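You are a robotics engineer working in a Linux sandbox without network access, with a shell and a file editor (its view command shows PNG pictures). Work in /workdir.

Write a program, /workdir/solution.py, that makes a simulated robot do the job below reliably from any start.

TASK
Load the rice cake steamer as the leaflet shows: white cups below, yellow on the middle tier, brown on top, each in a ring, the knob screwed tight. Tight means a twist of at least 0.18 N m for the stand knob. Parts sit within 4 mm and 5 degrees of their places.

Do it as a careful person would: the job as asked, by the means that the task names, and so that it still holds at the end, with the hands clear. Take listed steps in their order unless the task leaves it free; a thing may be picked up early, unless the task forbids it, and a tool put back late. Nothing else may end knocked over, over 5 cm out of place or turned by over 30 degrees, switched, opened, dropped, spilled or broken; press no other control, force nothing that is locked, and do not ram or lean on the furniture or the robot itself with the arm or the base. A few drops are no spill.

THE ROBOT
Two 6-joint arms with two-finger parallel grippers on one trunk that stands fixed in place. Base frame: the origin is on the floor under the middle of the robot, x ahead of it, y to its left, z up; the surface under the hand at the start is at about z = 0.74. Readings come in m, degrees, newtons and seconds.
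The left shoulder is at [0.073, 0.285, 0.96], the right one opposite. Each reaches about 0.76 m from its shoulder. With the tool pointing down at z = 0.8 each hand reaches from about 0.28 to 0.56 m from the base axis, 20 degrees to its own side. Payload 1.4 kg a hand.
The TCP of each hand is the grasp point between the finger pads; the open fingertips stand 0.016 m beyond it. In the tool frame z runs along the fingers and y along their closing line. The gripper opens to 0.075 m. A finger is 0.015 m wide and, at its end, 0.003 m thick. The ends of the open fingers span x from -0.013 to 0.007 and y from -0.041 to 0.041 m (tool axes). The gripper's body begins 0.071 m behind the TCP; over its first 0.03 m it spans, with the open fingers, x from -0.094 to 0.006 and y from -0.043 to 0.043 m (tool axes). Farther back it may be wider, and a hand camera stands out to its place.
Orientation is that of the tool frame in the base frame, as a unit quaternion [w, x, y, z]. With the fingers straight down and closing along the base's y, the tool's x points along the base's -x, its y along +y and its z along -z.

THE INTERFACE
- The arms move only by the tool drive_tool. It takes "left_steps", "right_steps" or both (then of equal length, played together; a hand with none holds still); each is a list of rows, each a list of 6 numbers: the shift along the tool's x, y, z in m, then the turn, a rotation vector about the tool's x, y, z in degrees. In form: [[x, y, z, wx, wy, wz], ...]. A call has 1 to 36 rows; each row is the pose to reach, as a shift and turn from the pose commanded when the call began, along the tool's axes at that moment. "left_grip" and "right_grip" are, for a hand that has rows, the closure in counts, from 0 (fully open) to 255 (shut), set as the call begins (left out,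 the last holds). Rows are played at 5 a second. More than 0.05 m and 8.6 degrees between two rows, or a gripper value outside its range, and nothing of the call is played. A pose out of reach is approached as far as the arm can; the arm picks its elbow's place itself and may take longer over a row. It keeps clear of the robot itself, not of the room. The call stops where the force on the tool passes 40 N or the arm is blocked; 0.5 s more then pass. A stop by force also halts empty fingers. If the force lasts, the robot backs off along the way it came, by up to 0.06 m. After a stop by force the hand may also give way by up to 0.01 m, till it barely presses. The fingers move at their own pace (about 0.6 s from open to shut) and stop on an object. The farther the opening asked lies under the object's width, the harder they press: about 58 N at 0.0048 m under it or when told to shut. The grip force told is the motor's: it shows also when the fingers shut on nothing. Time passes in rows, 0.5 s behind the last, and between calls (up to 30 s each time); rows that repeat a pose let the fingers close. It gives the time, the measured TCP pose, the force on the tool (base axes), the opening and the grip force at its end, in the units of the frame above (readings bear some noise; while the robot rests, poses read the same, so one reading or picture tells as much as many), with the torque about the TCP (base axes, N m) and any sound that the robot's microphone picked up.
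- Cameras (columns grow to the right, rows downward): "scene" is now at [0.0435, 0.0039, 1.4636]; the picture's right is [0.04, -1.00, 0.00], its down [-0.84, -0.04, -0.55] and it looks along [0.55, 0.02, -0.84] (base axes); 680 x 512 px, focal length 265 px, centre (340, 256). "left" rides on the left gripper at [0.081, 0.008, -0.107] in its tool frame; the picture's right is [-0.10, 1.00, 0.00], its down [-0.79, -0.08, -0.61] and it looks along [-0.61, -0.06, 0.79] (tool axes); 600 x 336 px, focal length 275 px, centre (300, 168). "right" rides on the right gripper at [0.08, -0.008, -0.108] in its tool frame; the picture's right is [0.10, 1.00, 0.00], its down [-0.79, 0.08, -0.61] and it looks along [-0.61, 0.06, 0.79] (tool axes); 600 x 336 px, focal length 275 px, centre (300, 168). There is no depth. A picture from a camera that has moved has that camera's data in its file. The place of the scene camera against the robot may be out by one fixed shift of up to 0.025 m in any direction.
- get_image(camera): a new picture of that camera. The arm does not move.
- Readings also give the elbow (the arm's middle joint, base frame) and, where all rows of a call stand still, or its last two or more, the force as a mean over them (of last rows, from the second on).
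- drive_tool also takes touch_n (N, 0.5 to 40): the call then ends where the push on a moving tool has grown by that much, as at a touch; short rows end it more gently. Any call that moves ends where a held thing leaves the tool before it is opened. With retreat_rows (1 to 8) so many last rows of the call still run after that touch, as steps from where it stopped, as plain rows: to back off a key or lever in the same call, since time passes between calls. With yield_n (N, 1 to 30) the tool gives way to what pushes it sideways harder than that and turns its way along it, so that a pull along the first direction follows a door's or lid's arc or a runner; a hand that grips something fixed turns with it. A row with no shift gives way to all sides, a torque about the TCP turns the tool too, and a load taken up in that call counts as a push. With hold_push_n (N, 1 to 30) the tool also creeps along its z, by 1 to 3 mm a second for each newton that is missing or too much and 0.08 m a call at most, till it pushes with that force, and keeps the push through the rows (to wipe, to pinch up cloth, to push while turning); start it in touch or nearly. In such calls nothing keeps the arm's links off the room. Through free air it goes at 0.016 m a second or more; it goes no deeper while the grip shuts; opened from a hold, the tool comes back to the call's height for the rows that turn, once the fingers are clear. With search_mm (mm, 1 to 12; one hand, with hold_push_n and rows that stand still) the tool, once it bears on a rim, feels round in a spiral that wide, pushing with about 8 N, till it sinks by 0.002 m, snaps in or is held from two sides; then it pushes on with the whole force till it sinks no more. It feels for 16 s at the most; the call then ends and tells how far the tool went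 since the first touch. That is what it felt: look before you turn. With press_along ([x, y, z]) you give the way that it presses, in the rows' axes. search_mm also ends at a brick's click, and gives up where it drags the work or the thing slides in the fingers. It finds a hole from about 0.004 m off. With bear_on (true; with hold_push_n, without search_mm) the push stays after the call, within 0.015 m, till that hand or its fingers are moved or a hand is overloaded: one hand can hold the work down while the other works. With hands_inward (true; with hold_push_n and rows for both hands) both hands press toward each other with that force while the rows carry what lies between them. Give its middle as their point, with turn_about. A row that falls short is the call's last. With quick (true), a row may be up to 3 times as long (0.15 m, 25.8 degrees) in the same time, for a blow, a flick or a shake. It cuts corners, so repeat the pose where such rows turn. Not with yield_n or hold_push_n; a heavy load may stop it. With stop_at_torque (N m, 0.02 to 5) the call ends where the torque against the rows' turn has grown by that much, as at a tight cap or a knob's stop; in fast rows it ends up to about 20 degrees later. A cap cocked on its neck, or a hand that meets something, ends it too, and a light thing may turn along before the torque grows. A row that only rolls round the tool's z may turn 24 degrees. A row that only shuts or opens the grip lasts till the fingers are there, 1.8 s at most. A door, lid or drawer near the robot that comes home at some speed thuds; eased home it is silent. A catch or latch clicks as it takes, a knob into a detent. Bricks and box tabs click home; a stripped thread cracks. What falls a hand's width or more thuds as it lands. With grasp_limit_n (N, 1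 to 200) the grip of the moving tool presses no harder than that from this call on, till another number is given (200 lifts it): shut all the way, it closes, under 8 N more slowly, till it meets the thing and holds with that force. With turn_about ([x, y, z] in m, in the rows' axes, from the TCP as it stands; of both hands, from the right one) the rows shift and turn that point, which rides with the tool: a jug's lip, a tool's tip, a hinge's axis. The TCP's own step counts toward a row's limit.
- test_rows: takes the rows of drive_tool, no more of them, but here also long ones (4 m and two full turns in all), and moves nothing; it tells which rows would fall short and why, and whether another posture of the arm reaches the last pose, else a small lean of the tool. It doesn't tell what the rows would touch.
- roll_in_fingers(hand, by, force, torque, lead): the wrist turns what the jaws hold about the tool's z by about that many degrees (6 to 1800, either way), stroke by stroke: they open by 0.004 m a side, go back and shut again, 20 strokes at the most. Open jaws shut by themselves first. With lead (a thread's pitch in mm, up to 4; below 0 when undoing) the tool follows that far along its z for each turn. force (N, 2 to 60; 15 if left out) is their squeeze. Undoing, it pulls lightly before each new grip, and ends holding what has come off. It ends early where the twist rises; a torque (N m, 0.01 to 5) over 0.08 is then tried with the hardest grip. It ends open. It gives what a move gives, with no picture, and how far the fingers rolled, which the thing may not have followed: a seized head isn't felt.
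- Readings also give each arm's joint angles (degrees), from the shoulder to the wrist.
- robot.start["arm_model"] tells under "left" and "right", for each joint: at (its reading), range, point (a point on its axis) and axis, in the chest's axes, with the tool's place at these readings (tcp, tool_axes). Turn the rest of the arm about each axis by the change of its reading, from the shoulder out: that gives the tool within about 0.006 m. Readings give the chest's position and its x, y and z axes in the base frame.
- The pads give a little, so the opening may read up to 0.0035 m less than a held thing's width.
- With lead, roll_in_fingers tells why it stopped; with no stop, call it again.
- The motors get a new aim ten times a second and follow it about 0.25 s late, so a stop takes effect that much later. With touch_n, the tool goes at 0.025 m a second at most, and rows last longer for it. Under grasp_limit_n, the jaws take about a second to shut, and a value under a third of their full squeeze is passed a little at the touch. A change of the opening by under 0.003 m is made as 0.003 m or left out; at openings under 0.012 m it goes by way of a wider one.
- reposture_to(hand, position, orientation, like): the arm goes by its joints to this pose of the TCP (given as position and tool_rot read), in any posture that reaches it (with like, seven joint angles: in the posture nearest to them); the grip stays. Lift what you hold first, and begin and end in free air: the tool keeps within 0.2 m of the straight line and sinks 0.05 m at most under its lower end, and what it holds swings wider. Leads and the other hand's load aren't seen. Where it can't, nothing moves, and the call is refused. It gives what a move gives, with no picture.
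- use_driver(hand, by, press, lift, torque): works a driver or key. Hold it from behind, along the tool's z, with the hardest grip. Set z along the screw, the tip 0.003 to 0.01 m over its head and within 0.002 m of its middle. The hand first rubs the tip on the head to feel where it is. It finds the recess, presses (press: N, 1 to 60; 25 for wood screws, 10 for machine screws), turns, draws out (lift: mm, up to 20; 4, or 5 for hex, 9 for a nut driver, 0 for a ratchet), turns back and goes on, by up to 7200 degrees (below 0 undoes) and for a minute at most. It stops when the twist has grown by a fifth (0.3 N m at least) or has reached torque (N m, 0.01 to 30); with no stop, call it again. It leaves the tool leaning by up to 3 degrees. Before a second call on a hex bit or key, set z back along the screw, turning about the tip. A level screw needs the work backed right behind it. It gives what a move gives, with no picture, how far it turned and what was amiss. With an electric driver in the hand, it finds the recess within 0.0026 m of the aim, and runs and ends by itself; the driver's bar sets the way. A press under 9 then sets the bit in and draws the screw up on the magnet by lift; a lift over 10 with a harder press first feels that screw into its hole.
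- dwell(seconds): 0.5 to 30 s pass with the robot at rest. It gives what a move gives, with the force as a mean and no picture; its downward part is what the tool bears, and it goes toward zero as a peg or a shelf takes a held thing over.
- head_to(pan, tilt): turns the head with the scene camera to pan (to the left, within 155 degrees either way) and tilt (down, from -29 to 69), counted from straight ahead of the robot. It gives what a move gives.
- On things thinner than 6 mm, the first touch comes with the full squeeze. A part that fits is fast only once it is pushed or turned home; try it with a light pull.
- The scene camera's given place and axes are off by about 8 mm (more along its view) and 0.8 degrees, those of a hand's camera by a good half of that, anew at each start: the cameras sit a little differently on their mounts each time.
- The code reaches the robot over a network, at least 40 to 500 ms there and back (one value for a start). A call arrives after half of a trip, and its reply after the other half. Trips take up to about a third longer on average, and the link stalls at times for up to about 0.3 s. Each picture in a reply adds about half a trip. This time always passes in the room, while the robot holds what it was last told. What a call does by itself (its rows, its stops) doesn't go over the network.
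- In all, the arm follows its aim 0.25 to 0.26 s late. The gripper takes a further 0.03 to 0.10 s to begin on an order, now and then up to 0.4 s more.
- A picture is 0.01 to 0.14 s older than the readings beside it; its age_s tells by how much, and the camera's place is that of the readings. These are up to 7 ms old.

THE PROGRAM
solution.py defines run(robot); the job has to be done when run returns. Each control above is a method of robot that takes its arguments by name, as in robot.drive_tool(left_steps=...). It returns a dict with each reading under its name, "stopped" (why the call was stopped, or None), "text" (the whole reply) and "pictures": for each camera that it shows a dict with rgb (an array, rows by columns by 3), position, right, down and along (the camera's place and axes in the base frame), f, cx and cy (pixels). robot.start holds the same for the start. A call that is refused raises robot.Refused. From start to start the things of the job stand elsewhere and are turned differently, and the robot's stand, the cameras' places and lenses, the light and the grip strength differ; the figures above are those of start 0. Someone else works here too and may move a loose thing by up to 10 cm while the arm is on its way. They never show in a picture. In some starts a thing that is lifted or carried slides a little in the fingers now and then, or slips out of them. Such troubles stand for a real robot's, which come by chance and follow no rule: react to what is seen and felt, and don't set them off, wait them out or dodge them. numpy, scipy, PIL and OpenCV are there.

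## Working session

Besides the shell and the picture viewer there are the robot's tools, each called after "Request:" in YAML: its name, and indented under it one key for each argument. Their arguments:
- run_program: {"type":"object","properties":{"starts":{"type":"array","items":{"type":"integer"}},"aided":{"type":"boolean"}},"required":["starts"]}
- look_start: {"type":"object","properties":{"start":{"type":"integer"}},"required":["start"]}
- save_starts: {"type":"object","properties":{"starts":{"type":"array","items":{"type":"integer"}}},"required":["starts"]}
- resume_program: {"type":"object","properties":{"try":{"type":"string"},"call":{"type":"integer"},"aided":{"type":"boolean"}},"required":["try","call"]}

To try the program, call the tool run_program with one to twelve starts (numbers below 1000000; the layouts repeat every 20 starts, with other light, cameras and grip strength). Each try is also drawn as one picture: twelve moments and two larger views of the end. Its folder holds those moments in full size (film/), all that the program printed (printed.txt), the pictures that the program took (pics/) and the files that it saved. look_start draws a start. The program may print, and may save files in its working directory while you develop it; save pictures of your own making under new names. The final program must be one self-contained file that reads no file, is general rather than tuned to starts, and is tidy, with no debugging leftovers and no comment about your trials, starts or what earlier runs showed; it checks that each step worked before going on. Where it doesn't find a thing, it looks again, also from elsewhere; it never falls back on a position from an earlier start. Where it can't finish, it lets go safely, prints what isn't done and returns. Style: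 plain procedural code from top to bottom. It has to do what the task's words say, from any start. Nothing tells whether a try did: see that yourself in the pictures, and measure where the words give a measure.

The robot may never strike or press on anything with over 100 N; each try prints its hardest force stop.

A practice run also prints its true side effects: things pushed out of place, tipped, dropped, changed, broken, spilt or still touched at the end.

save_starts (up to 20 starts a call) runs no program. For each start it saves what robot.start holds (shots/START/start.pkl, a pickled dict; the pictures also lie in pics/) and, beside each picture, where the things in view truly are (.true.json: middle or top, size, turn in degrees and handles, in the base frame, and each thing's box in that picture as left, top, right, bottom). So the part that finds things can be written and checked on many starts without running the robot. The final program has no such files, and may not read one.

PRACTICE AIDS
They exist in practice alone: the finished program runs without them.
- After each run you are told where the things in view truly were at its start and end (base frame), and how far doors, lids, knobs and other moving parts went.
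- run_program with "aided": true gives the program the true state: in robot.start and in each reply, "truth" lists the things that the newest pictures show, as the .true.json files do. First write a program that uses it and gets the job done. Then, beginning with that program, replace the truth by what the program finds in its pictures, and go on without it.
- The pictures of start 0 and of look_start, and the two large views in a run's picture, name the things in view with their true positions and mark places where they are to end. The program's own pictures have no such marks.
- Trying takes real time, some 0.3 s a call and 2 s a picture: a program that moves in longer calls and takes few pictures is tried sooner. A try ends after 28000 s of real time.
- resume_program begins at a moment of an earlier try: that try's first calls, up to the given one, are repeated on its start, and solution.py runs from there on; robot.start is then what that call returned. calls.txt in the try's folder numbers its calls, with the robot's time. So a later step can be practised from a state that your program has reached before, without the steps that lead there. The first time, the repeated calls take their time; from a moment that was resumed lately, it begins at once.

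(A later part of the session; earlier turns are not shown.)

```bash
cd /workdir; grep -v -e trim -e sink runs/020*/debug.txt | cut -c1-150
```

```text
  [39] adjust n=16 max=2.1 med=0.8 (1.8s)
calibrated True
gauge rot 0.19 shift (-0.1-0.3j) resid [0.3 0.1 0.3]
 plan left [ -7.2564 -25.      -0.    ] [-137.2502  -25.       -0.    ]
  [48] see_again  True 16.00 [-1.5  0.2 -0.2] lean 0.4
  [51] see_again  True 12.00 [0.1 0.1 0.3] lean 0.2
  [54] straight True off [ 3.5  0.4 -6.4] room 23.5 (0.0s)
  [56] see_again held True 11.00 [-0.1 -0.4 -0.6] lean 0.8
  [60] see_again held True 11.00 [ 0.1 -0.1  0.2] lean 1.6
  [61] straight True off [-2.7 -1.5 -9.9] room 14.8 (0.0s)
 T 0 land [ 0.2 -0.3] 0.4 end [ 1.1  2.4 -8.5] true [-1.1  0.3 -9. ] 12 stand [-13.9 -53.7] 0 [-0.9, 1.5, 3.7]
  [70] straight True off [ -1.7   1.1 -10.7] room 9.8 (0.0s)
  [71] straight True off [ -3.3  -1.3 -10. ] room 15.2 (0.0s)
 T 1 land [2.  3.1] 3.7 end [ 1.1  3.7 -9.5] true [-1.1  1.3 -9. ] 13 stand [-13.9 -53.7] 0 [-1.1, 1.4, 1.2]
  [80] straight True off [-2.7 -1.3 -9.4] room 10.1 (0.0s)
  [81] straight True off [ -2.   -1.1 -10. ] room 14.9 (0.0s)
 T 2 land [-1.   2.1] 2.3 end [-2.1  2.3 -9.2] true [-4.1  0.3 -9. ] 13 stand [-13.9 -53.7] 0 [-1.4, 0.7, 1.9]
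  [84] straight True off [-0.6  1.6 -8.8] room 10.3 (0.0s)
  [85] straight True off [-0.8  1.2 -6. ] room 14.5 (0.0s)
 T 3 land [ 1.3 -1.9] 2.3 end [ 0.2 -1.3 -9.3] true [-2.1 -3.7 -9. ] 14 stand [-13.9 -53.7] 0 [-0.4, 1.2, 1.9]
  [93] straight True off [-0.9  1.7 -8.5] room 9.6 (0.0s)
  [95] see_again held True 11.00 [-4.4 -4.4  1. ] lean 13.9
  [96] straight True off [-2.6 -1.3 -7.6] room 14.1 (0.0s)
 T 4 land [-1.1 -0.8] 1.4 end [ 1.2 -0.  -6.3] true [-1.1 -1.7 -7. ] 9 stand [-13.9 -53.7] 0 [-1.0, 2.8, 4.6]
  [103] straight True off [ -1.    0.8 -10.6] room 9.3 (0.0s)
  [104] straight True off [ -1.7   0.7 -10. ] room 13.8 (0.0s)
 T 5 land [ 0.1 -2.5] 2.5 end [-1.7 -3.7 -7.2] true [-3.  -4.7 -7. ] 11 stand [-13.9 -53.7] 0 [-2.0, 2.6, 2.1]
  [107] straight True off [ 0.5 -0.9 -9.1] room 9.2 (0.0s)
  [108] straight True off [ -1.9  -1.1 -10.3] room 14.4 (0.0s)
 T 6 land [-0.9  3. ] 3.1 end [-2.6  2.8 -7.1] true [-4.1  1.3 -7. ] 11 stand [-13.9 -53.7] 0 [-1.6, 1.9, 2.4]
  [113] straight True off [-1.   0.2 -8.3] room 9.9 (0.0s)
  [114] straight True off [-0.7 -0.8 -6.9] room 14.1 (0.0s)
 T 7 land [-0.1  2.7] 2.7 end [-1.1  2.4 -7.3] true [-3.1  0.3 -7. ] 11 stand [-13.9 -53.7] 0 [-1.5, 2.9, 3.0]
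  [119] straight True off [-0.5 -0.  -8.7] room 9.7 (0.0s)
  [121] see_again held True 9.00 [-3.6 -3.4  0.9] lean 11.4
  [122] straight True off [ -2.8   0.4 -10.1] room 12.4 (0.0s)
 T 8 land [1.6 1.1] 1.9 end [ 3.7  2.2 -1.8] true [ 1.9  0.3 -2. ] 3 stand [-13.9 -53.7] 0 [-2.5, 2.3, 5.3]
  [127] straight True off [ -1.4  -1.5 -10.7] room 8.3 (0.0s)
  [128] straight True off [ -1.9  -0.9 -10.9] room 12.3 (0.0s)
 T 9 land [1.1 1.6] 2.0 end [ 1.9  1.3 -0.5] true [-0.1 -0.7 -1. ] 2 stand [-13.9 -53.7] 0 [-3.8, 1.7, 5.2]
  [137] straight True off [ -2.2  -1.7 -10.1] room 8.3 (0.0s)
 T 10 land [ 0.  -2.1] 2.1 end [ 0.7 -2.5 -1.3] true [-1.  -4.7 -2. ] 3 stand [-13.9 -53.7] 0 [-3.3, 1.1, 5.6]
  [143] straight True off [ -1.4  -1.2 -10.9] room 7.4 (0.0s)
  [144] straight True off [ -0.9  -0.3 -10.6] room 11.5 (0.0s)
 T 11 land [-3.6 -0.3] 3.6 end [-2.3  0.4 -0.5] true [-4.1 -1.7 -1. ] 2 stand [-13.9 -53.7] 0 [-3.0, 2.5, 6.2]
  [150] straight True off [-2.6 -2.2 -9.5] room 7.5 (0.0s)
  [152] see_again held True 8.00 [-1.6 -1.4  0.2] lean 5.6
  [153] straight True off [-3.8 -0.3 -9.7] room 10.7 (0.0s)
 T 12 land [ 3.5 -0.4] 3.5 end [ 4.9 -2.1  4.2] true [ 2.9 -3.7  3. ] 4 stand [-13.9 -53.7] 0 [-2.6, 0.5, 7.5]
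  [158] straight True off [ -1.9  -0.8 -10.7] room 6.8 (0.0s)
  [159] straight True off [-1.2 -0.2 -9.4] room 10.2 (0.0s)
 T 13 land [-1.6 -0.7] 1.8 end [-0.7 -2.3  2.8] true [-2.1 -3.7  1. ] 2 stand [-13.9 -53.7] 0 [-2.6, 1.7, 7.3]
  [165] straight True off [ -1.6  -0.5 -11.2] room 6.3 (0.0s)
  [166] straight True off [-3.8 -0.6 -9.7] room 11.2 (0.0s)
 T 14 land [1.9 2.8] 3.4 end [3.3 1.6 5.3] true [0.9 0.3 4. ] 4 stand [-13.9 -53.7] 0 [-4.1, 1.0, 7.4]
  [170] straight True off [-1.9 -1.1 -9.9] room 7.5 (0.0s)
 T 15 land [-1.1 -0.8] 1.4 end [ 0.5 -2.5  4.8] true [-1.1 -3.7  0. ] 1 stand [-13.9 -53.7] 0 [-2.7, 2.7, 7.7]
  [177] straight True off [ -2.3  -1.3 -11. ] room 6.4 (0.0s)
  [179] see_again held True 9.00 [-0.8 -0.5 -3.5] lean 3.1
  [180] straight True off [-2.9  0.1 -9.7] room 8.2 (0.0s)
 T 16 land [-1.9 -2.3] 3.0 end [-0.7 -4.1  2.9] true [-2.  -4.7  2. ] 2 stand [-13.9 -53.7] 0 [-2.6, 1.7, 8.4]
  [184] straight True off [ -2.2  -1.7 -11.6] room 4.2 (0.0s)
  [185] straight True off [-2.1 -0.5 -9.6] room 7.9 (0.0s)
 T 17 land [-3.1 -2.6] 4.0 end [-1.6 -3.6  4.3] true [-3.  -5.7  3. ] 4 stand [-13.9 -53.7] 0 [-3.7, 0.4, 6.8]
  [190] straight True off [ -1.5  -2.2 -10.8] room 4.0 (0.0s)
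  [191] straight True off [ -3.3  -0.3 -10. ] room 8.8 (0.0s)
 T 18 land [2.2 1.1] 2.5 end [ 3.8 -0.1  4.4] true [ 1.9 -1.7  3. ] 4 stand [-13.9 -53.7] 0 [-3.6, 1.6, 7.2]
  [196] straight True off [-2.  -1.3 -9.5] room 5.4 (0.0s)
  [197] straight True off [-0.7  1.  -7.6] room 8.7 (0.0s)
 T 19 land [-1.6  1. ] 1.9 end [0.2 0.1 2.7] true [-2.1 -1.7  2. ] 2 stand [-12.9 -53.7] 0 [-3.2, 1.2, 6.3]
  [204] straight True off [ -1.1  -0.4 -11. ] room 4.9 (0.0s)
  [206] see_again held True 9.00 [-0.  0. -0.] lean 1.3
 T 20 land [-2.7 -2.5] 3.7 end [-1.7 -3.9  1.8] true [-3.  -4.7  1. ] 1 stand [-12.9 -53.7] 0 [-2.7, 1.5, 7.0]
  [213] straight True off [ -2.1  -2.  -10.7] room 4.2 (0.0s)
  [214] straight True off [-1.7  1.2 -9.9] room 8.5 (0.0s)
 T 21 land [-1.3 -1.6] 2.1 end [-0.2 -2.7  2.9] true [-2.1 -3.7  2. ] 2 stand [-12.9 -53.7] 0 [-3.9, 1.9, 7.0]
  [220] straight True off [ -2.1  -1.1 -10.8] room 4.4 (0.0s)
  [221] straight True off [-3.  -0.7 -7.5] room 8.3 (0.0s)
 T 22 land [ 1.  -1.4] 1.7 end [ 2.2 -3.1  5.4] true [ 1.  -4.7  4. ] 5 stand [-12.9 -53.7] 0 [-3.1, 0.9, 7.1]
  [228] straight True off [ -1.3  -1.  -10.4] room 4.6 (0.0s)
  [229] straight True off [-1.8  0.4 -9.4] room 8.2 (0.0s)
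 T 23 land [-0.3  0.1] 0.3 end [ 0.3 -2.   2. ] true [-1.1 -2.7  1. ] 2 stand [-12.9 -53.7] 0 [-3.3, 1.6, 8.0]
```

```bash
cd /workdir; ls; wc -l parts/*.py dev/*.py; cat build.sh; cat parts/00_head.py parts/10_kin.py
```

```text
build.sh
dev
parts
pics
runs
shots
solution.py
start0
tmp
    57 parts/00_head.py
   115 parts/10_kin.py
   181 parts/20_cam.py
    70 parts/25_rims.py
   164 parts/30_space.py
   206 parts/40_move.py
   172 parts/50_calib.py
   153 parts/55_find.py
    81 parts/60_plan.py
   227 parts/70_cups.py
    22 parts/75_tiers.py
    15 parts/90_run.py
     6 dev/crops.py
    30 dev/e1.py
    28 dev/e2.py
    35 dev/e3.py
    29 dev/e4.py
    19 dev/e5.py
    20 dev/e6.py
    45 dev/e7.py
    31 dev/e8.py
    27 dev/explib.py
   118 dev/explore_all.py
    35 dev/fitpat.py
    38 dev/kin.py
    18 dev/kin2.py
    20 dev/layouts.py
    10 dev/mont.py
  1463 dev/sol.py
     2 dev/spy1.py
    22 dev/spy2.py
    14 dev/t1.py
    44 dev/t10.py
    34 dev/t11.py
     6 dev/t12.py
     6 dev/t13.py
    12 dev/t14.py
     8 dev/t15.py
    16 dev/t16.py
    41 dev/t17.py
    11 dev/t18.py
     8 dev/t19.py
     9 dev/t2.py
    13 dev/t20.py
    16 dev/t21.py
    14 dev/t22.py
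    16 dev/t23.py
    18 dev/t24.py
    15 dev/t25.py
     8 dev/t26.py
    45 dev/t3.py
    23 dev/t4.py
    30 dev/t5.py
    41 dev/t6.py
    34 dev/t7.py
    13 dev/t8.py
     9 dev/t9.py
    34 dev/truthlib.py
    18 dev/u2.py
    13 dev/util.py
   116 dev/vis0.py
    43 dev/wrap.py
  4187 total
#!/bin/bash
# build.sh [dev files...] : with arguments, appends the development wrapper
cd /workdir; cat parts/*.py > dev/sol.py
if [ $# -gt 0 ]; then cat dev/sol.py dev/wrap.py "$@" > solution.py; else cp dev/sol.py solution.py; fi
python3 -c "import ast;ast.parse(open('/workdir/solution.py').read())"
"""Load the rice cake steamer: white cups, tier, yellow cups, tier, brown cups, knob.

Lengths are in metres and angles in degrees. A pose is [x, y, z, heading, tilt, side]:
at zero angles the fingers point down and the hand's camera is on the robot's side.
"""
import cv2
import numpy as np
from scipy import ndimage
from scipy.optimize import least_squares, minimize
from scipy.spatial.transform import Rotation

# The robot.
HANDS = ("left", "right")
SHOULDER = {"left": np.array([0.06, 0.3, 0.96]), "right": np.array([0.06, -0.3, 0.96])}
UPPER_ARM, FOREARM, WRIST_LINK = 0.264, np.array([0.245, 0.0, 0.06]), 0.074
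WRIST_TO_TCP = np.array([0.044, 0.0, 0.1664])
JOINT_LOW = np.array([-140.0, -85.0, 24.0, -86.0, -85.0, -116.0])
JOINT_HIGH = np.array([140.0, 115.0, 170.0, 86.0, 85.0, 116.0])
JOINT_FRICTION = np.array([0.42, 1.0, 0.85, 0.55, 0.75, 0.7])
JOINT_GIVE = np.array([0.5, 0.06, 0.02, 0.06, 0.14, 0.1])
FULL_OPENING = 0.075
PARK = {"left": np.array([0.09, 0.51, 0.99, 80.0, 0.0, 0.0]),
        "right": np.array([0.25, -0.37, 0.99, -10.0, 0.0, 0.0])}
POLAR_SCALE = np.array([1, 0.007, 1, 0.002, 0.002, 0.002])
DOWN = np.diag([-1.0, 1.0, -1.0])
UP = np.array([0.0, 0.0, 1.0])

# The parts. A plate's heights count from its upper face.
TABLE_Z, MAT_Z = 0.74, 0.75
PLATE_R, PLATE_THICK, STAND_PLATE_H, TIER_PITCH = 0.0825, 0.003, 0.021, 0.042
SLEEVE_R, SLEEVE_H, POST_R, POST_TOP = 0.011, 0.039, 0.004, 0.909
RING_AT, RING_H = 0.052, 0.005
CUP_R, CUP_H, FOOT_R = 0.024, 0.028, 0.0188
KNOB_R, KNOB_H = 0.015, 0.025
HOLES = np.array([[r * np.cos(np.radians(a + 90 * k)), r * np.sin(np.radians(a + 90 * k)), 0.0]
                  for k in range(4)
                  for r, a in ((0.030, 0), (0.044, 0), (0.058, 0), (0.070, 8), (0.070, -8))])
# Outlines: the rim's radius and half width, the side's two ends (radius, depth) and the side's weight.
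OUTLINES = {"cup": (0.0232, 0.0008, (0.0221, 0.007), (0.0193, 0.025), 0.6),
            "knob": (0.0125, 0.0, (0.0147, 0.004), (0.0147, 0.016), 1.15)}
COLOURS = ("white", "yellow", "brown")
TINTS = np.array([[0.05, 0.08], [0.22, 1.1], [0.52, 0.55]])
HEIGHTS, WIDTHS = {"cup": CUP_H, "knob": KNOB_H, "tier": PLATE_THICK}, {"cup": 0.046, "knob": 0.028, "tier": 0.02}
SURE, FAIR = 0.46, 0.4

# Gripping.
GRIP_POINT, HOVER = np.array([-0.004, 0.0, 0.0]), 0.045
TILTS, HEADINGS = np.arange(-30, 41, 5.0), np.arange(-135, 136, 7.5)
OPENINGS = {"cup": 0.068, "knob": 0.052, "tier": 0.046}
GRIP_HEIGHTS = {"cup": 0.0, "knob": -0.007, "tier": 0.031}
GRIP_FORCES = {"cup": 20, "knob": 40, "tier": 200}

# The grid on which the table is mapped.
GRID = 0.002
GRID_X, GRID_Y = np.arange(0.12, 0.9, GRID), np.arange(-0.6, 0.86, GRID)


# ---------------------------------------------------------------- geometry

def turn(axis, angle):
    """Rotations about the x, y or z axis (0, 1, 2)."""
    c, s = np.cos(np.radians(angle)), np.sin(np.radians(angle))
    R = np.zeros(np.shape(angle) + (3, 3))
    i, j = (axis + 1) % 3, (axis + 2) % 3
    R[..., axis, axis] = 1
    R[..., i, i] = R[..., j, j] = c
    R[..., j, i], R[..., i, j] = s, -s
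    return R


def from_rotvec(w):
    return cv2.Rodrigues(np.radians(np.asarray(w, float)))[0]


def to_rotvec(R):
    return Rotation.from_matrix(R).as_rotvec(degrees=True)


def wrap(angle, period=360.0):
    return (angle + period / 2) % period - period / 2


def bearing(v):
    return np.degrees(np.arctan2(v[..., 1], v[..., 0]))


def lean(R):
    """The angle between a thing's own axis and the vertical."""
    return float(np.degrees(np.arccos(np.clip(R[2, 2], -1, 1))))


def flat_distance(a, b):
    return float(np.hypot(a[0] - b[0], a[1] - b[1]))


def axes_of(pose):
    return turn(2, pose[..., 3]) @ turn(1, -pose[..., 4]) @ turn(0, pose[..., 5]) @ DOWN


def pose_of(p, R):
    M = R @ DOWN
    angles = np.stack([np.arctan2(M[..., 1, 0], M[..., 0, 0]), np.arcsin(np.clip(M[..., 2, 0], -1, 1)),
                       np.arctan2(M[..., 2, 1], M[..., 2, 2])], -1)
    return np.concatenate([np.broadcast_to(p, angles.shape), np.degrees(angles)], -1)


def raised(pose, height):
    return pose + np.array([0, 0, height, 0, 0, 0])


def forward(hand, q):
    """The TCP's place and axes at the joint angles q."""
    swing, upper = turn(2, q[..., 0]), turn(1, q[..., 1])
    fore, link = turn(1, q[..., 1] + q[..., 2] - 90), turn(1, q[..., 1] + q[..., 2] + q[..., 3] - 180)
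    wrist = np.array([0.02, 0, 0]) + upper @ (UP * UPPER_ARM) + fore @ FOREARM - link @ (UP * WRIST_LINK)
    R = swing @ link @ turn(0, q[..., 4]) @ turn(2, q[..., 5]) @ DOWN
    return SHOULDER[hand] + (swing @ wrist[..., None])[..., 0] + R @ WRIST_TO_TCP, R


def inverse(hand, p, R):
    """The joint angles for a place and axes; out of reach, the elbow comes out straight."""
    wrist = p - R @ WRIST_TO_TCP - SHOULDER[hand]
    swing = bearing(wrist)
    M = turn(2, -swing) @ R @ DOWN
    pitch = np.arctan2(M[..., 0, 2], M[..., 2, 2])
    r = np.hypot(wrist[..., 0], wrist[..., 1]) - 0.02 + WRIST_LINK * np.sin(pitch)
    z = wrist[..., 2] + WRIST_LINK * np.cos(pitch)
    fore = np.linalg.norm(FOREARM)
    bend = np.arccos(np.clip((r * r + z * z - UPPER_ARM ** 2 - fore ** 2) / (2 * UPPER_ARM * fore), -1, 1))
    shoulder = np.arctan2(r, z) - np.arctan2(fore * np.sin(bend), UPPER_ARM + fore * np.cos(bend))
    elbow = bend + np.arctan2(FOREARM[2], FOREARM[0])
    return np.degrees(np.stack([np.radians(swing), shoulder, elbow, pitch + np.pi - shoulder - elbow,
                                -np.arcsin(np.clip(M[..., 1, 2], -1, 1)),
                                np.arctan2(M[..., 1, 0], M[..., 1, 1])], -1))


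def joint_error(errors, q):
    """How far the links stand from what the motors read: fixed offsets and sag under gravity."""
    sag = np.zeros(np.shape(q))
    sag[..., 1] = errors[6] * (np.sin(np.radians(q[..., 1])) - 0.3)
    sag[..., 3] = errors[7] * np.sin(np.radians(q[..., 1] + q[..., 2] + q[..., 3]))
    return errors[:6] + sag


def real_forward(hand, errors, q):
    """As forward, with the joints' errors and the tilt and shift of the arm's foot."""
    p, R = forward(hand, q + joint_error(errors, q))
    foot = from_rotvec([*errors[8:10], 0])
    return SHOULDER[hand] + errors[10:13] + (p - SHOULDER[hand]) @ foot.T, foot @ R


def true_place(arm, q=None):
    return real_forward(arm["hand"], arm["errors"], arm["q"] if q is None else q)


def true_pose(arm):
    return pose_of(*true_place(arm))


def joints_for(arm, pose):
    """The joint angles that bring the real hand to a pose."""
    hand, errors = arm["hand"], arm["errors"]
    foot = from_rotvec([*errors[8:10], 0])
    q = inverse(hand, SHOULDER[hand] + (pose[..., :3] - SHOULDER[hand] - errors[10:13]) @ foot, foot.T @ axes_of(pose))
    return q - joint_error(errors, q - joint_error(errors, q))


def joint_room(q):
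    """The least distance of any joint from its limits."""
    return np.minimum(q - JOINT_LOW, JOINT_HIGH - q).min(-1)
```

```bash
cd /workdir; cat parts/20_cam.py parts/25_rims.py
```

```text
# ---------------------------------------------------------------- pictures

def make_view(picture):
    u, _, vt = np.linalg.svd(np.array([picture["right"], picture["down"], picture["along"]], float).T)
    return {"rgb": picture["rgb"].astype(np.float32), "p": np.array(picture["position"], float), "R": u @ vt,
            "f": picture["f"], "c": np.array([picture["cx"] - 0.5, picture["cy"] - 0.5])}


def project(view, points):
    q = (np.asarray(points) - view["p"]) @ view["R"]
    return view["f"] * q[..., :2] / np.maximum(q[..., 2:], 1e-3) + view["c"]


def onto_plane(view, pixels, point, normal=UP):
    d = (np.asarray(pixels, float) - view["c"]) / view["f"]
    d = np.concatenate([d, np.ones(d.shape[:-1] + (1,))], -1) @ view["R"].T
    return view["p"] + d * (np.dot(point - view["p"], normal) / (d @ normal))[..., None]


def sample(image, pixels):
    """The image at sub-pixel places (rows, columns, 2); zero outside it."""
    pixels = pixels.astype(np.float32)
    return cv2.remap(image, pixels[..., 0], pixels[..., 1], cv2.INTER_LINEAR, borderValue=0)


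def warmth(rgb):
    """Red against blue: below zero on the mat, near zero on steel, above it on wood and batter."""
    return np.log((rgb[..., 0] + 6) / (rgb[..., 2] + 6))


def disc(radius):
    return cv2.getStructuringElement(cv2.MORPH_ELLIPSE, (2 * radius + 1, 2 * radius + 1))


def dark_spots(view, p, R, half):
    """Spots the size of a steam hole on the plane (p, R): their places on it and their pixels."""
    step = 0.0006
    g = np.arange(-half, half, step)
    X, Y = np.meshgrid(g, g)
    grey = sample(view["rgb"].mean(2) + 4, project(view, p + X[..., None] * R[:, 0] + Y[..., None] * R[:, 1]))
    inside = cv2.erode((grey > 0).astype(np.uint8), disc(7), borderValue=0) > 0
    soft = cv2.GaussianBlur(grey, (0, 0), 1.2)
    dip = cv2.GaussianBlur(1 - soft / np.maximum(cv2.morphologyEx(soft, cv2.MORPH_CLOSE, disc(8)), 1), (0, 0), 2)
    peaks = (dip == cv2.dilate(dip, disc(5))) & (dip > 0.08) & inside
    yy, xx = np.mgrid[-9:10, -9:10]
    rr = np.hypot(xx, yy)
    around = (rr > 7) & (rr < 9.5)
    slope = np.linalg.pinv(np.c_[np.ones(around.sum()), xx[around], yy[around]])
    spots = []
    for y, x in np.argwhere(peaks[9:-9, 9:-9]) + 9:
        patch = soft[y - 9:y + 10, x - 9:x + 10]
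        k = slope @ patch[around]
        dark = 1 - patch / np.maximum(k[0] + k[1] * xx + k[2] * yy, 1)
        depth = dark[rr < 2.5].mean()
        if depth > 0.1 and np.percentile(dark[around], 92) < 0.5 * depth:
            weight = np.clip(dark - 0.4 * depth, 0, 0.5 * depth) * (rr < 7.5)
            spots.append(np.array([g[x], g[y]]) + step * np.array([(weight * xx).sum(), (weight * yy).sum()]) / weight.sum())
    spots = np.array(spots).reshape(-1, 2)
    return spots, project(view, p + spots @ R[:, :2].T)


def pixel_slopes(view, p, R, points):
    """The pixels of a thing's points, and how they change with its shift and turn (radians)."""
    arms = points @ R.T
    q = (arms + p - view["p"]) @ view["R"]
    D = np.zeros((len(points), 2, 3))
    D[:, 0, 0] = D[:, 1, 1] = 1
    D[:, :, 2] = -q[:, :2] / q[:, 2:]
    D = (D * (view["f"] / q[:, 2])[:, None, None]) @ view["R"].T
    return view["f"] * q[:, :2] / q[:, 2:] + view["c"], np.concatenate([D, np.cross(arms[:, None, :], D)], 2)


def belief_rows(p, R, belief):
    """Least-squares rows that hold a thing near the place and axis that it is believed to have."""
    axis, spread, tilt = R[:, 2], np.broadcast_to(belief["spread"], 3), np.radians(belief["tilt"])
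    rows = np.zeros((6, 6))
    rows[:3, :3] = np.diag(1 / spread)
    rows[3:, 3:] = (np.eye(3) - np.outer(axis, axis)) / tilt + np.outer(axis, axis)
    return rows, np.r_[(belief["p"] - p) / spread, np.cross(axis, belief["R"][:, 2]) / tilt]


def fit_holes(view, spots, pairs, p, R, belief):
    """The plate's pose, and its covariance, from pairs {hole: spot}."""
    noise = 0.2
    for step in range(6):
        pixels, slopes = pixel_slopes(view, p, R, HOLES[list(pairs)])
        miss = (spots[list(pairs.values())] - pixels) / noise
        weight = 1 / np.sqrt(1 + (miss ** 2).sum(1) / 4 * (step > 2))
        rows, rest = belief_rows(p, R, belief)
        A = np.vstack([(slopes * weight[:, None, None]).reshape(-1, 6) / noise, rows])
        cov = np.linalg.inv(A.T @ A)
        change = cov @ A.T @ np.r_[(miss * weight[:, None]).ravel(), rest]
        p, R = p + change[:3], from_rotvec(np.degrees(change[3:])) @ R
    return p, R, cov


def grow_match(view, spots, pairs, p, R, belief):
    """Add holes to a match, those first whose pixels are best foretold."""
    for _ in range(8):
        p, R, cov = fit_holes(view, spots, pairs, p, R, belief)
        pixels, slopes = pixel_slopes(view, p, R, HOLES)
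        doubt = slopes @ cov @ slopes.transpose(0, 2, 1) + 0.09 * np.eye(2)
        miss = spots[None] - pixels[:, None]
        far = np.einsum("hsi,hij,hsj->hs", miss, np.linalg.inv(doubt), miss)
        fitting = [h for h in np.argsort(np.linalg.det(doubt)) if far[h].min() < 12]
        fresh = [h for h in fitting if h not in pairs][:max(2, len(pairs) // 2)]
        grown = {h: int(far[h].argmin()) for h in fitting if h in pairs or h in fresh}
        if grown == pairs:
            break
        pairs = grown
        if len(pairs) < 3:
            break
    return pairs, p, R, cov


def find_plate(view, p, R=np.eye(3), reach=0.05, spread=0.03, tilt=5.0, least=7):
    """The pose of a plate within reach of p, from the pattern of its steam holes, or None."""
    belief = {"p": p, "R": R, "spread": spread, "tilt": tilt}
    places, spots = dark_spots(view, p, R, 0.08 + reach)
    if len(places) < least:
        return None
    at, holes = places @ [1, 1j], HOLES[:, :2] @ [1, 1j]
    guesses = []
    for h, k in ((0, 1), (1, 2), (0, 2), (2, 3), (2, 4), (3, 4), (0, 5)):
        scale = (at[None] - at[:, None]) / (holes[k] - holes[h])
        middle = at[:, None] - scale * holes[h]
        for a, b in np.argwhere((abs(abs(scale) - 1) < 0.06 + tilt / 20) & (abs(middle) < reach)):
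            miss = abs(middle[a, b] + scale[a, b] * holes[:, None] - at[None]).min(1)
            guesses.append((-np.exp(-miss / 0.003).sum(), {h: a, k: b}, middle[a, b], np.angle(scale[a, b], deg=True)))
    best = ({},)
    for _, pairs, middle, yaw in sorted(guesses, key=lambda guess: guess[0])[:12]:
        match = grow_match(view, spots, pairs, p + R[:, :2] @ [middle.real, middle.imag], R @ turn(2, yaw), belief)
        best = max(best, match, key=lambda m: len(m[0]))
        if len(best[0]) >= 10:
            break
    if len(best[0]) < min(least, 5):
        return None
    places, spots = dark_spots(view, best[1], best[2], 0.082)
    gaps = np.linalg.norm(HOLES[:, None, :2] - places[None], axis=2)
    pairs = {h: int(gaps[h].argmin()) for h in range(len(HOLES)) if len(places) and gaps[h].min() < 0.001}
    if len(pairs) < 3:
        return None
    pairs, p, found, cov = grow_match(view, spots, pairs, best[1], best[2], belief)
    if len(pairs) < least:
        return None
    quarter = 90 * np.round(bearing((R.T @ found)[:, 0]) / 90)
    return {"p": p, "R": found @ turn(2, -quarter), "cov": cov, "holes": len(pairs)}


def finger_outline():
    """Points on the open fingers' outline in tool axes, with the picture's side that is outside."""
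    z = np.linspace(-0.024, 0.013, 20)
    back = np.c_[np.interp(z, [-0.024, 0, 0.01, 0.014], [-0.033, -0.018, -0.0098, -0.0062]), np.full(20, 0.0375), z]
    z = np.linspace(-0.044, 0.013, 20)
    front = np.c_[np.full(20, 0.0065), np.interp(z, [-0.045, -0.012, 0.004, 0.016], [0.0587, 0.0447, 0.0417, 0.0396]), z]
    one = np.vstack([back, front, np.tile([0.0055, 0.0388, 0.016], (5, 1))])
    outward = np.repeat([[-1.0, 0.0], [1.0, 0.0], [0.0, -1.0]], [20, 20, 5], axis=0)
    return np.vstack([one, one * [1, -1, 1]]), np.vstack([outward, outward * [-1, 1]])


def find_mount(arm, views):
    """Where the hand's camera really sits on its mount, from the fingers' outline in its pictures."""
    image = cv2.GaussianBlur(np.mean([np.log(v["rgb"].mean(2) + 20) for v in views], 0), (0, 0), 0.6)
    points, outward = finger_outline()
    place, axes = arm["told_mount"]

    def contrast(shifts, twist, gap):
        view = dict(views[0], p=place, R=from_rotvec(twist) @ axes)
        pixels = project(view, points - shifts[:, None])
        step = sample(image, pixels + gap * outward) - sample(image, pixels - gap * outward)
        return np.tanh(step / 0.6).mean(1)

    across, along = np.arange(-0.012, 0.0125, 0.001), np.arange(-0.024, 0.025, 0.002)
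    shifts = np.stack(np.meshgrid(across, across, along), -1).reshape(-1, 3) @ axes.T
    start = shifts[contrast(shifts, np.zeros(3), 2.0).argmax()]
    fit = minimize(lambda x: 0.002 * (x[3:] ** 2).sum() - contrast(x[None, :3] / 1000, x[3:], 0.9)[0],
                   np.r_[start * 1000, 0, 0, 0], method="Nelder-Mead",
                   options={"initial_simplex": np.r_[start * 1000, 0, 0, 0] + np.vstack([np.zeros(6), np.diag([1, 1, 1, .3, .3, .3])])})
    return np.r_[fit.x[:3] / 1000, fit.x[3:]], -fit.fun


def edge_fields(view):
    """The picture's sharp colour edges as doubled-angle vectors, weak ones raised: as they are, and softened."""
    if "edges" not in view:
        fine, broad = [[cv2.Scharr(cv2.GaussianBlur(np.sqrt(view["rgb"] / view["rgb"].mean() + 0.05), (0, 0), blur),
                                   cv2.CV_32F, i, 1 - i, scale=1 / 32) for i in (1, 0)] for blur in (0.5, 2.5)]
        size, broad_size = [np.sqrt((gx * gx + gy * gy).sum(2)) + 1e-6 for gx, gy in (fine, broad)]
        sharp = np.maximum(size - 0.8 * broad_size, 0)
        sharp /= np.hypot(cv2.dilate(sharp, disc(1)), 0.025)
        gx, gy = fine
        field = np.dstack([(gx * gx - gy * gy).sum(2), 2 * (gx * gy).sum(2)]) * (sharp / size ** 2)[..., None]
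        view["edges"] = field, 1.5 * cv2.GaussianBlur(field, (0, 0), 1.8)
    return view["edges"]


def edge_marks(view, point, along, half, soft):
    """How well the picture shows lines of some half width at points (camera axes) that run along given ways."""
    depth = np.maximum(point[2], 0.02)
    u, v = point[:2] / depth
    nx, ny = along[1] - v * along[2], u * along[2] - along[0]
    length = np.hypot(nx, ny) + 1e-9
    nx, ny, half = nx / length, ny / length, np.maximum(view["f"] * half / depth, 0.5)
    u, v = view["f"] * u + view["c"][0], view["f"] * v + view["c"][1]
    edge = sum(sample(edge_fields(view)[int(soft)], np.dstack([u + side * half * nx, v + side * half * ny])) for side in (-1, 1))
    return (edge[..., 0] * (nx * nx - ny * ny) + edge[..., 1] * 2 * nx * ny).mean(1) / 2


def outline_marks(view, kind, centres, axes, soft=False, spokes=48):
    """How well the picture shows a cup or the knob with its top at each of these centres: its rim and its sides."""
    radius, half, (upper, first), (lower, last), weight = OUTLINES[kind]
    c = ((centres - view["p"]) @ view["R"]).astype(np.float32)
    n = np.broadcast_to(axes @ view["R"], c.shape).astype(np.float32)
    a = np.cross(n, c + np.float32([1e-4, 0, 0]))
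    a /= np.linalg.norm(a, axis=1)[:, None]
    width = np.clip(-(n * c).sum(1) / np.linalg.norm(c, axis=1), 0.1, 1)[:, None]
    c, n, a, b = [x.T[..., None] for x in (c, n, a, np.cross(n, a))]
    angle = (np.arange(spokes, dtype=np.float32) + 0.5) * 2 * np.pi / spokes
    angle = np.arctan2(np.sqrt(width) * np.sin(angle), np.cos(angle))
    cos, sin = np.cos(angle), np.sin(angle)
    rim = edge_marks(view, c + radius * (cos * a + sin * b), cos * b - sin * a, half, soft)
    side, down = np.repeat(np.float32([-1, 1]), 5), np.tile(np.linspace(0, 1, 5, dtype=np.float32), 2)
    slant = side * a * (lower - upper) - n * (last - first)
    wall = edge_marks(view, c + side * a * upper - n * first + down * slant, slant, 0, soft)
    return rim + np.clip(weight - width[:, 0], 0, 0.35) * (wall - rim)


def axes_along(axis):
    """The axes of a thing that leans so that its own vertical is this axis."""
    pivot = np.cross(UP, axis)
    return from_rotvec(pivot / (np.linalg.norm(pivot) + 1e-12) * np.degrees(np.arccos(np.clip(axis[2], -1, 1))))


def fit_outline(view, kind, p, R, spread, tilt):
    """The pose of a cup or the knob near a believed one that best fits the picture, with its mark."""
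    rng, scale = np.random.default_rng(0), np.r_[np.broadcast_to(spread, 3), [np.radians(tilt)] * 2]

    def poses(x):
        axes = R[:, 2] + (x * scale)[:, 3:] @ R[:, :2].T
        return p + (x * scale)[:, :3], axes / np.linalg.norm(axes, axis=1)[:, None]

    x = rng.normal(size=(3000, 5)) * rng.choice([0.3, 1.0], (3000, 1))
    for step in range(22):
        soft = step < 3 and np.linalg.norm(p - view["p"]) < 0.5
        doubt = 0.012 * np.log1p(6 * x ** 2).sum(1) + 0.05 * np.maximum(abs(x) - 2.5, 0).sum(1)
        x = x[np.argsort(doubt - outline_marks(view, kind, *poses(x), soft))[:80 - 3 * step]]
        a, b, c = x[rng.integers(len(x), size=(3, 350))]
        x = np.vstack([x, a + rng.uniform(0.1, 0.7, (350, 1)) * (b - c) + 0.2 * 0.85 ** step * rng.normal(size=a.shape)])
    centres, axes = poses(x[:1])
    return {"kind": kind, "p": centres[0], "R": axes_along(axes[0]), "mark": outline_marks(view, kind, centres, axes)[0]}
```

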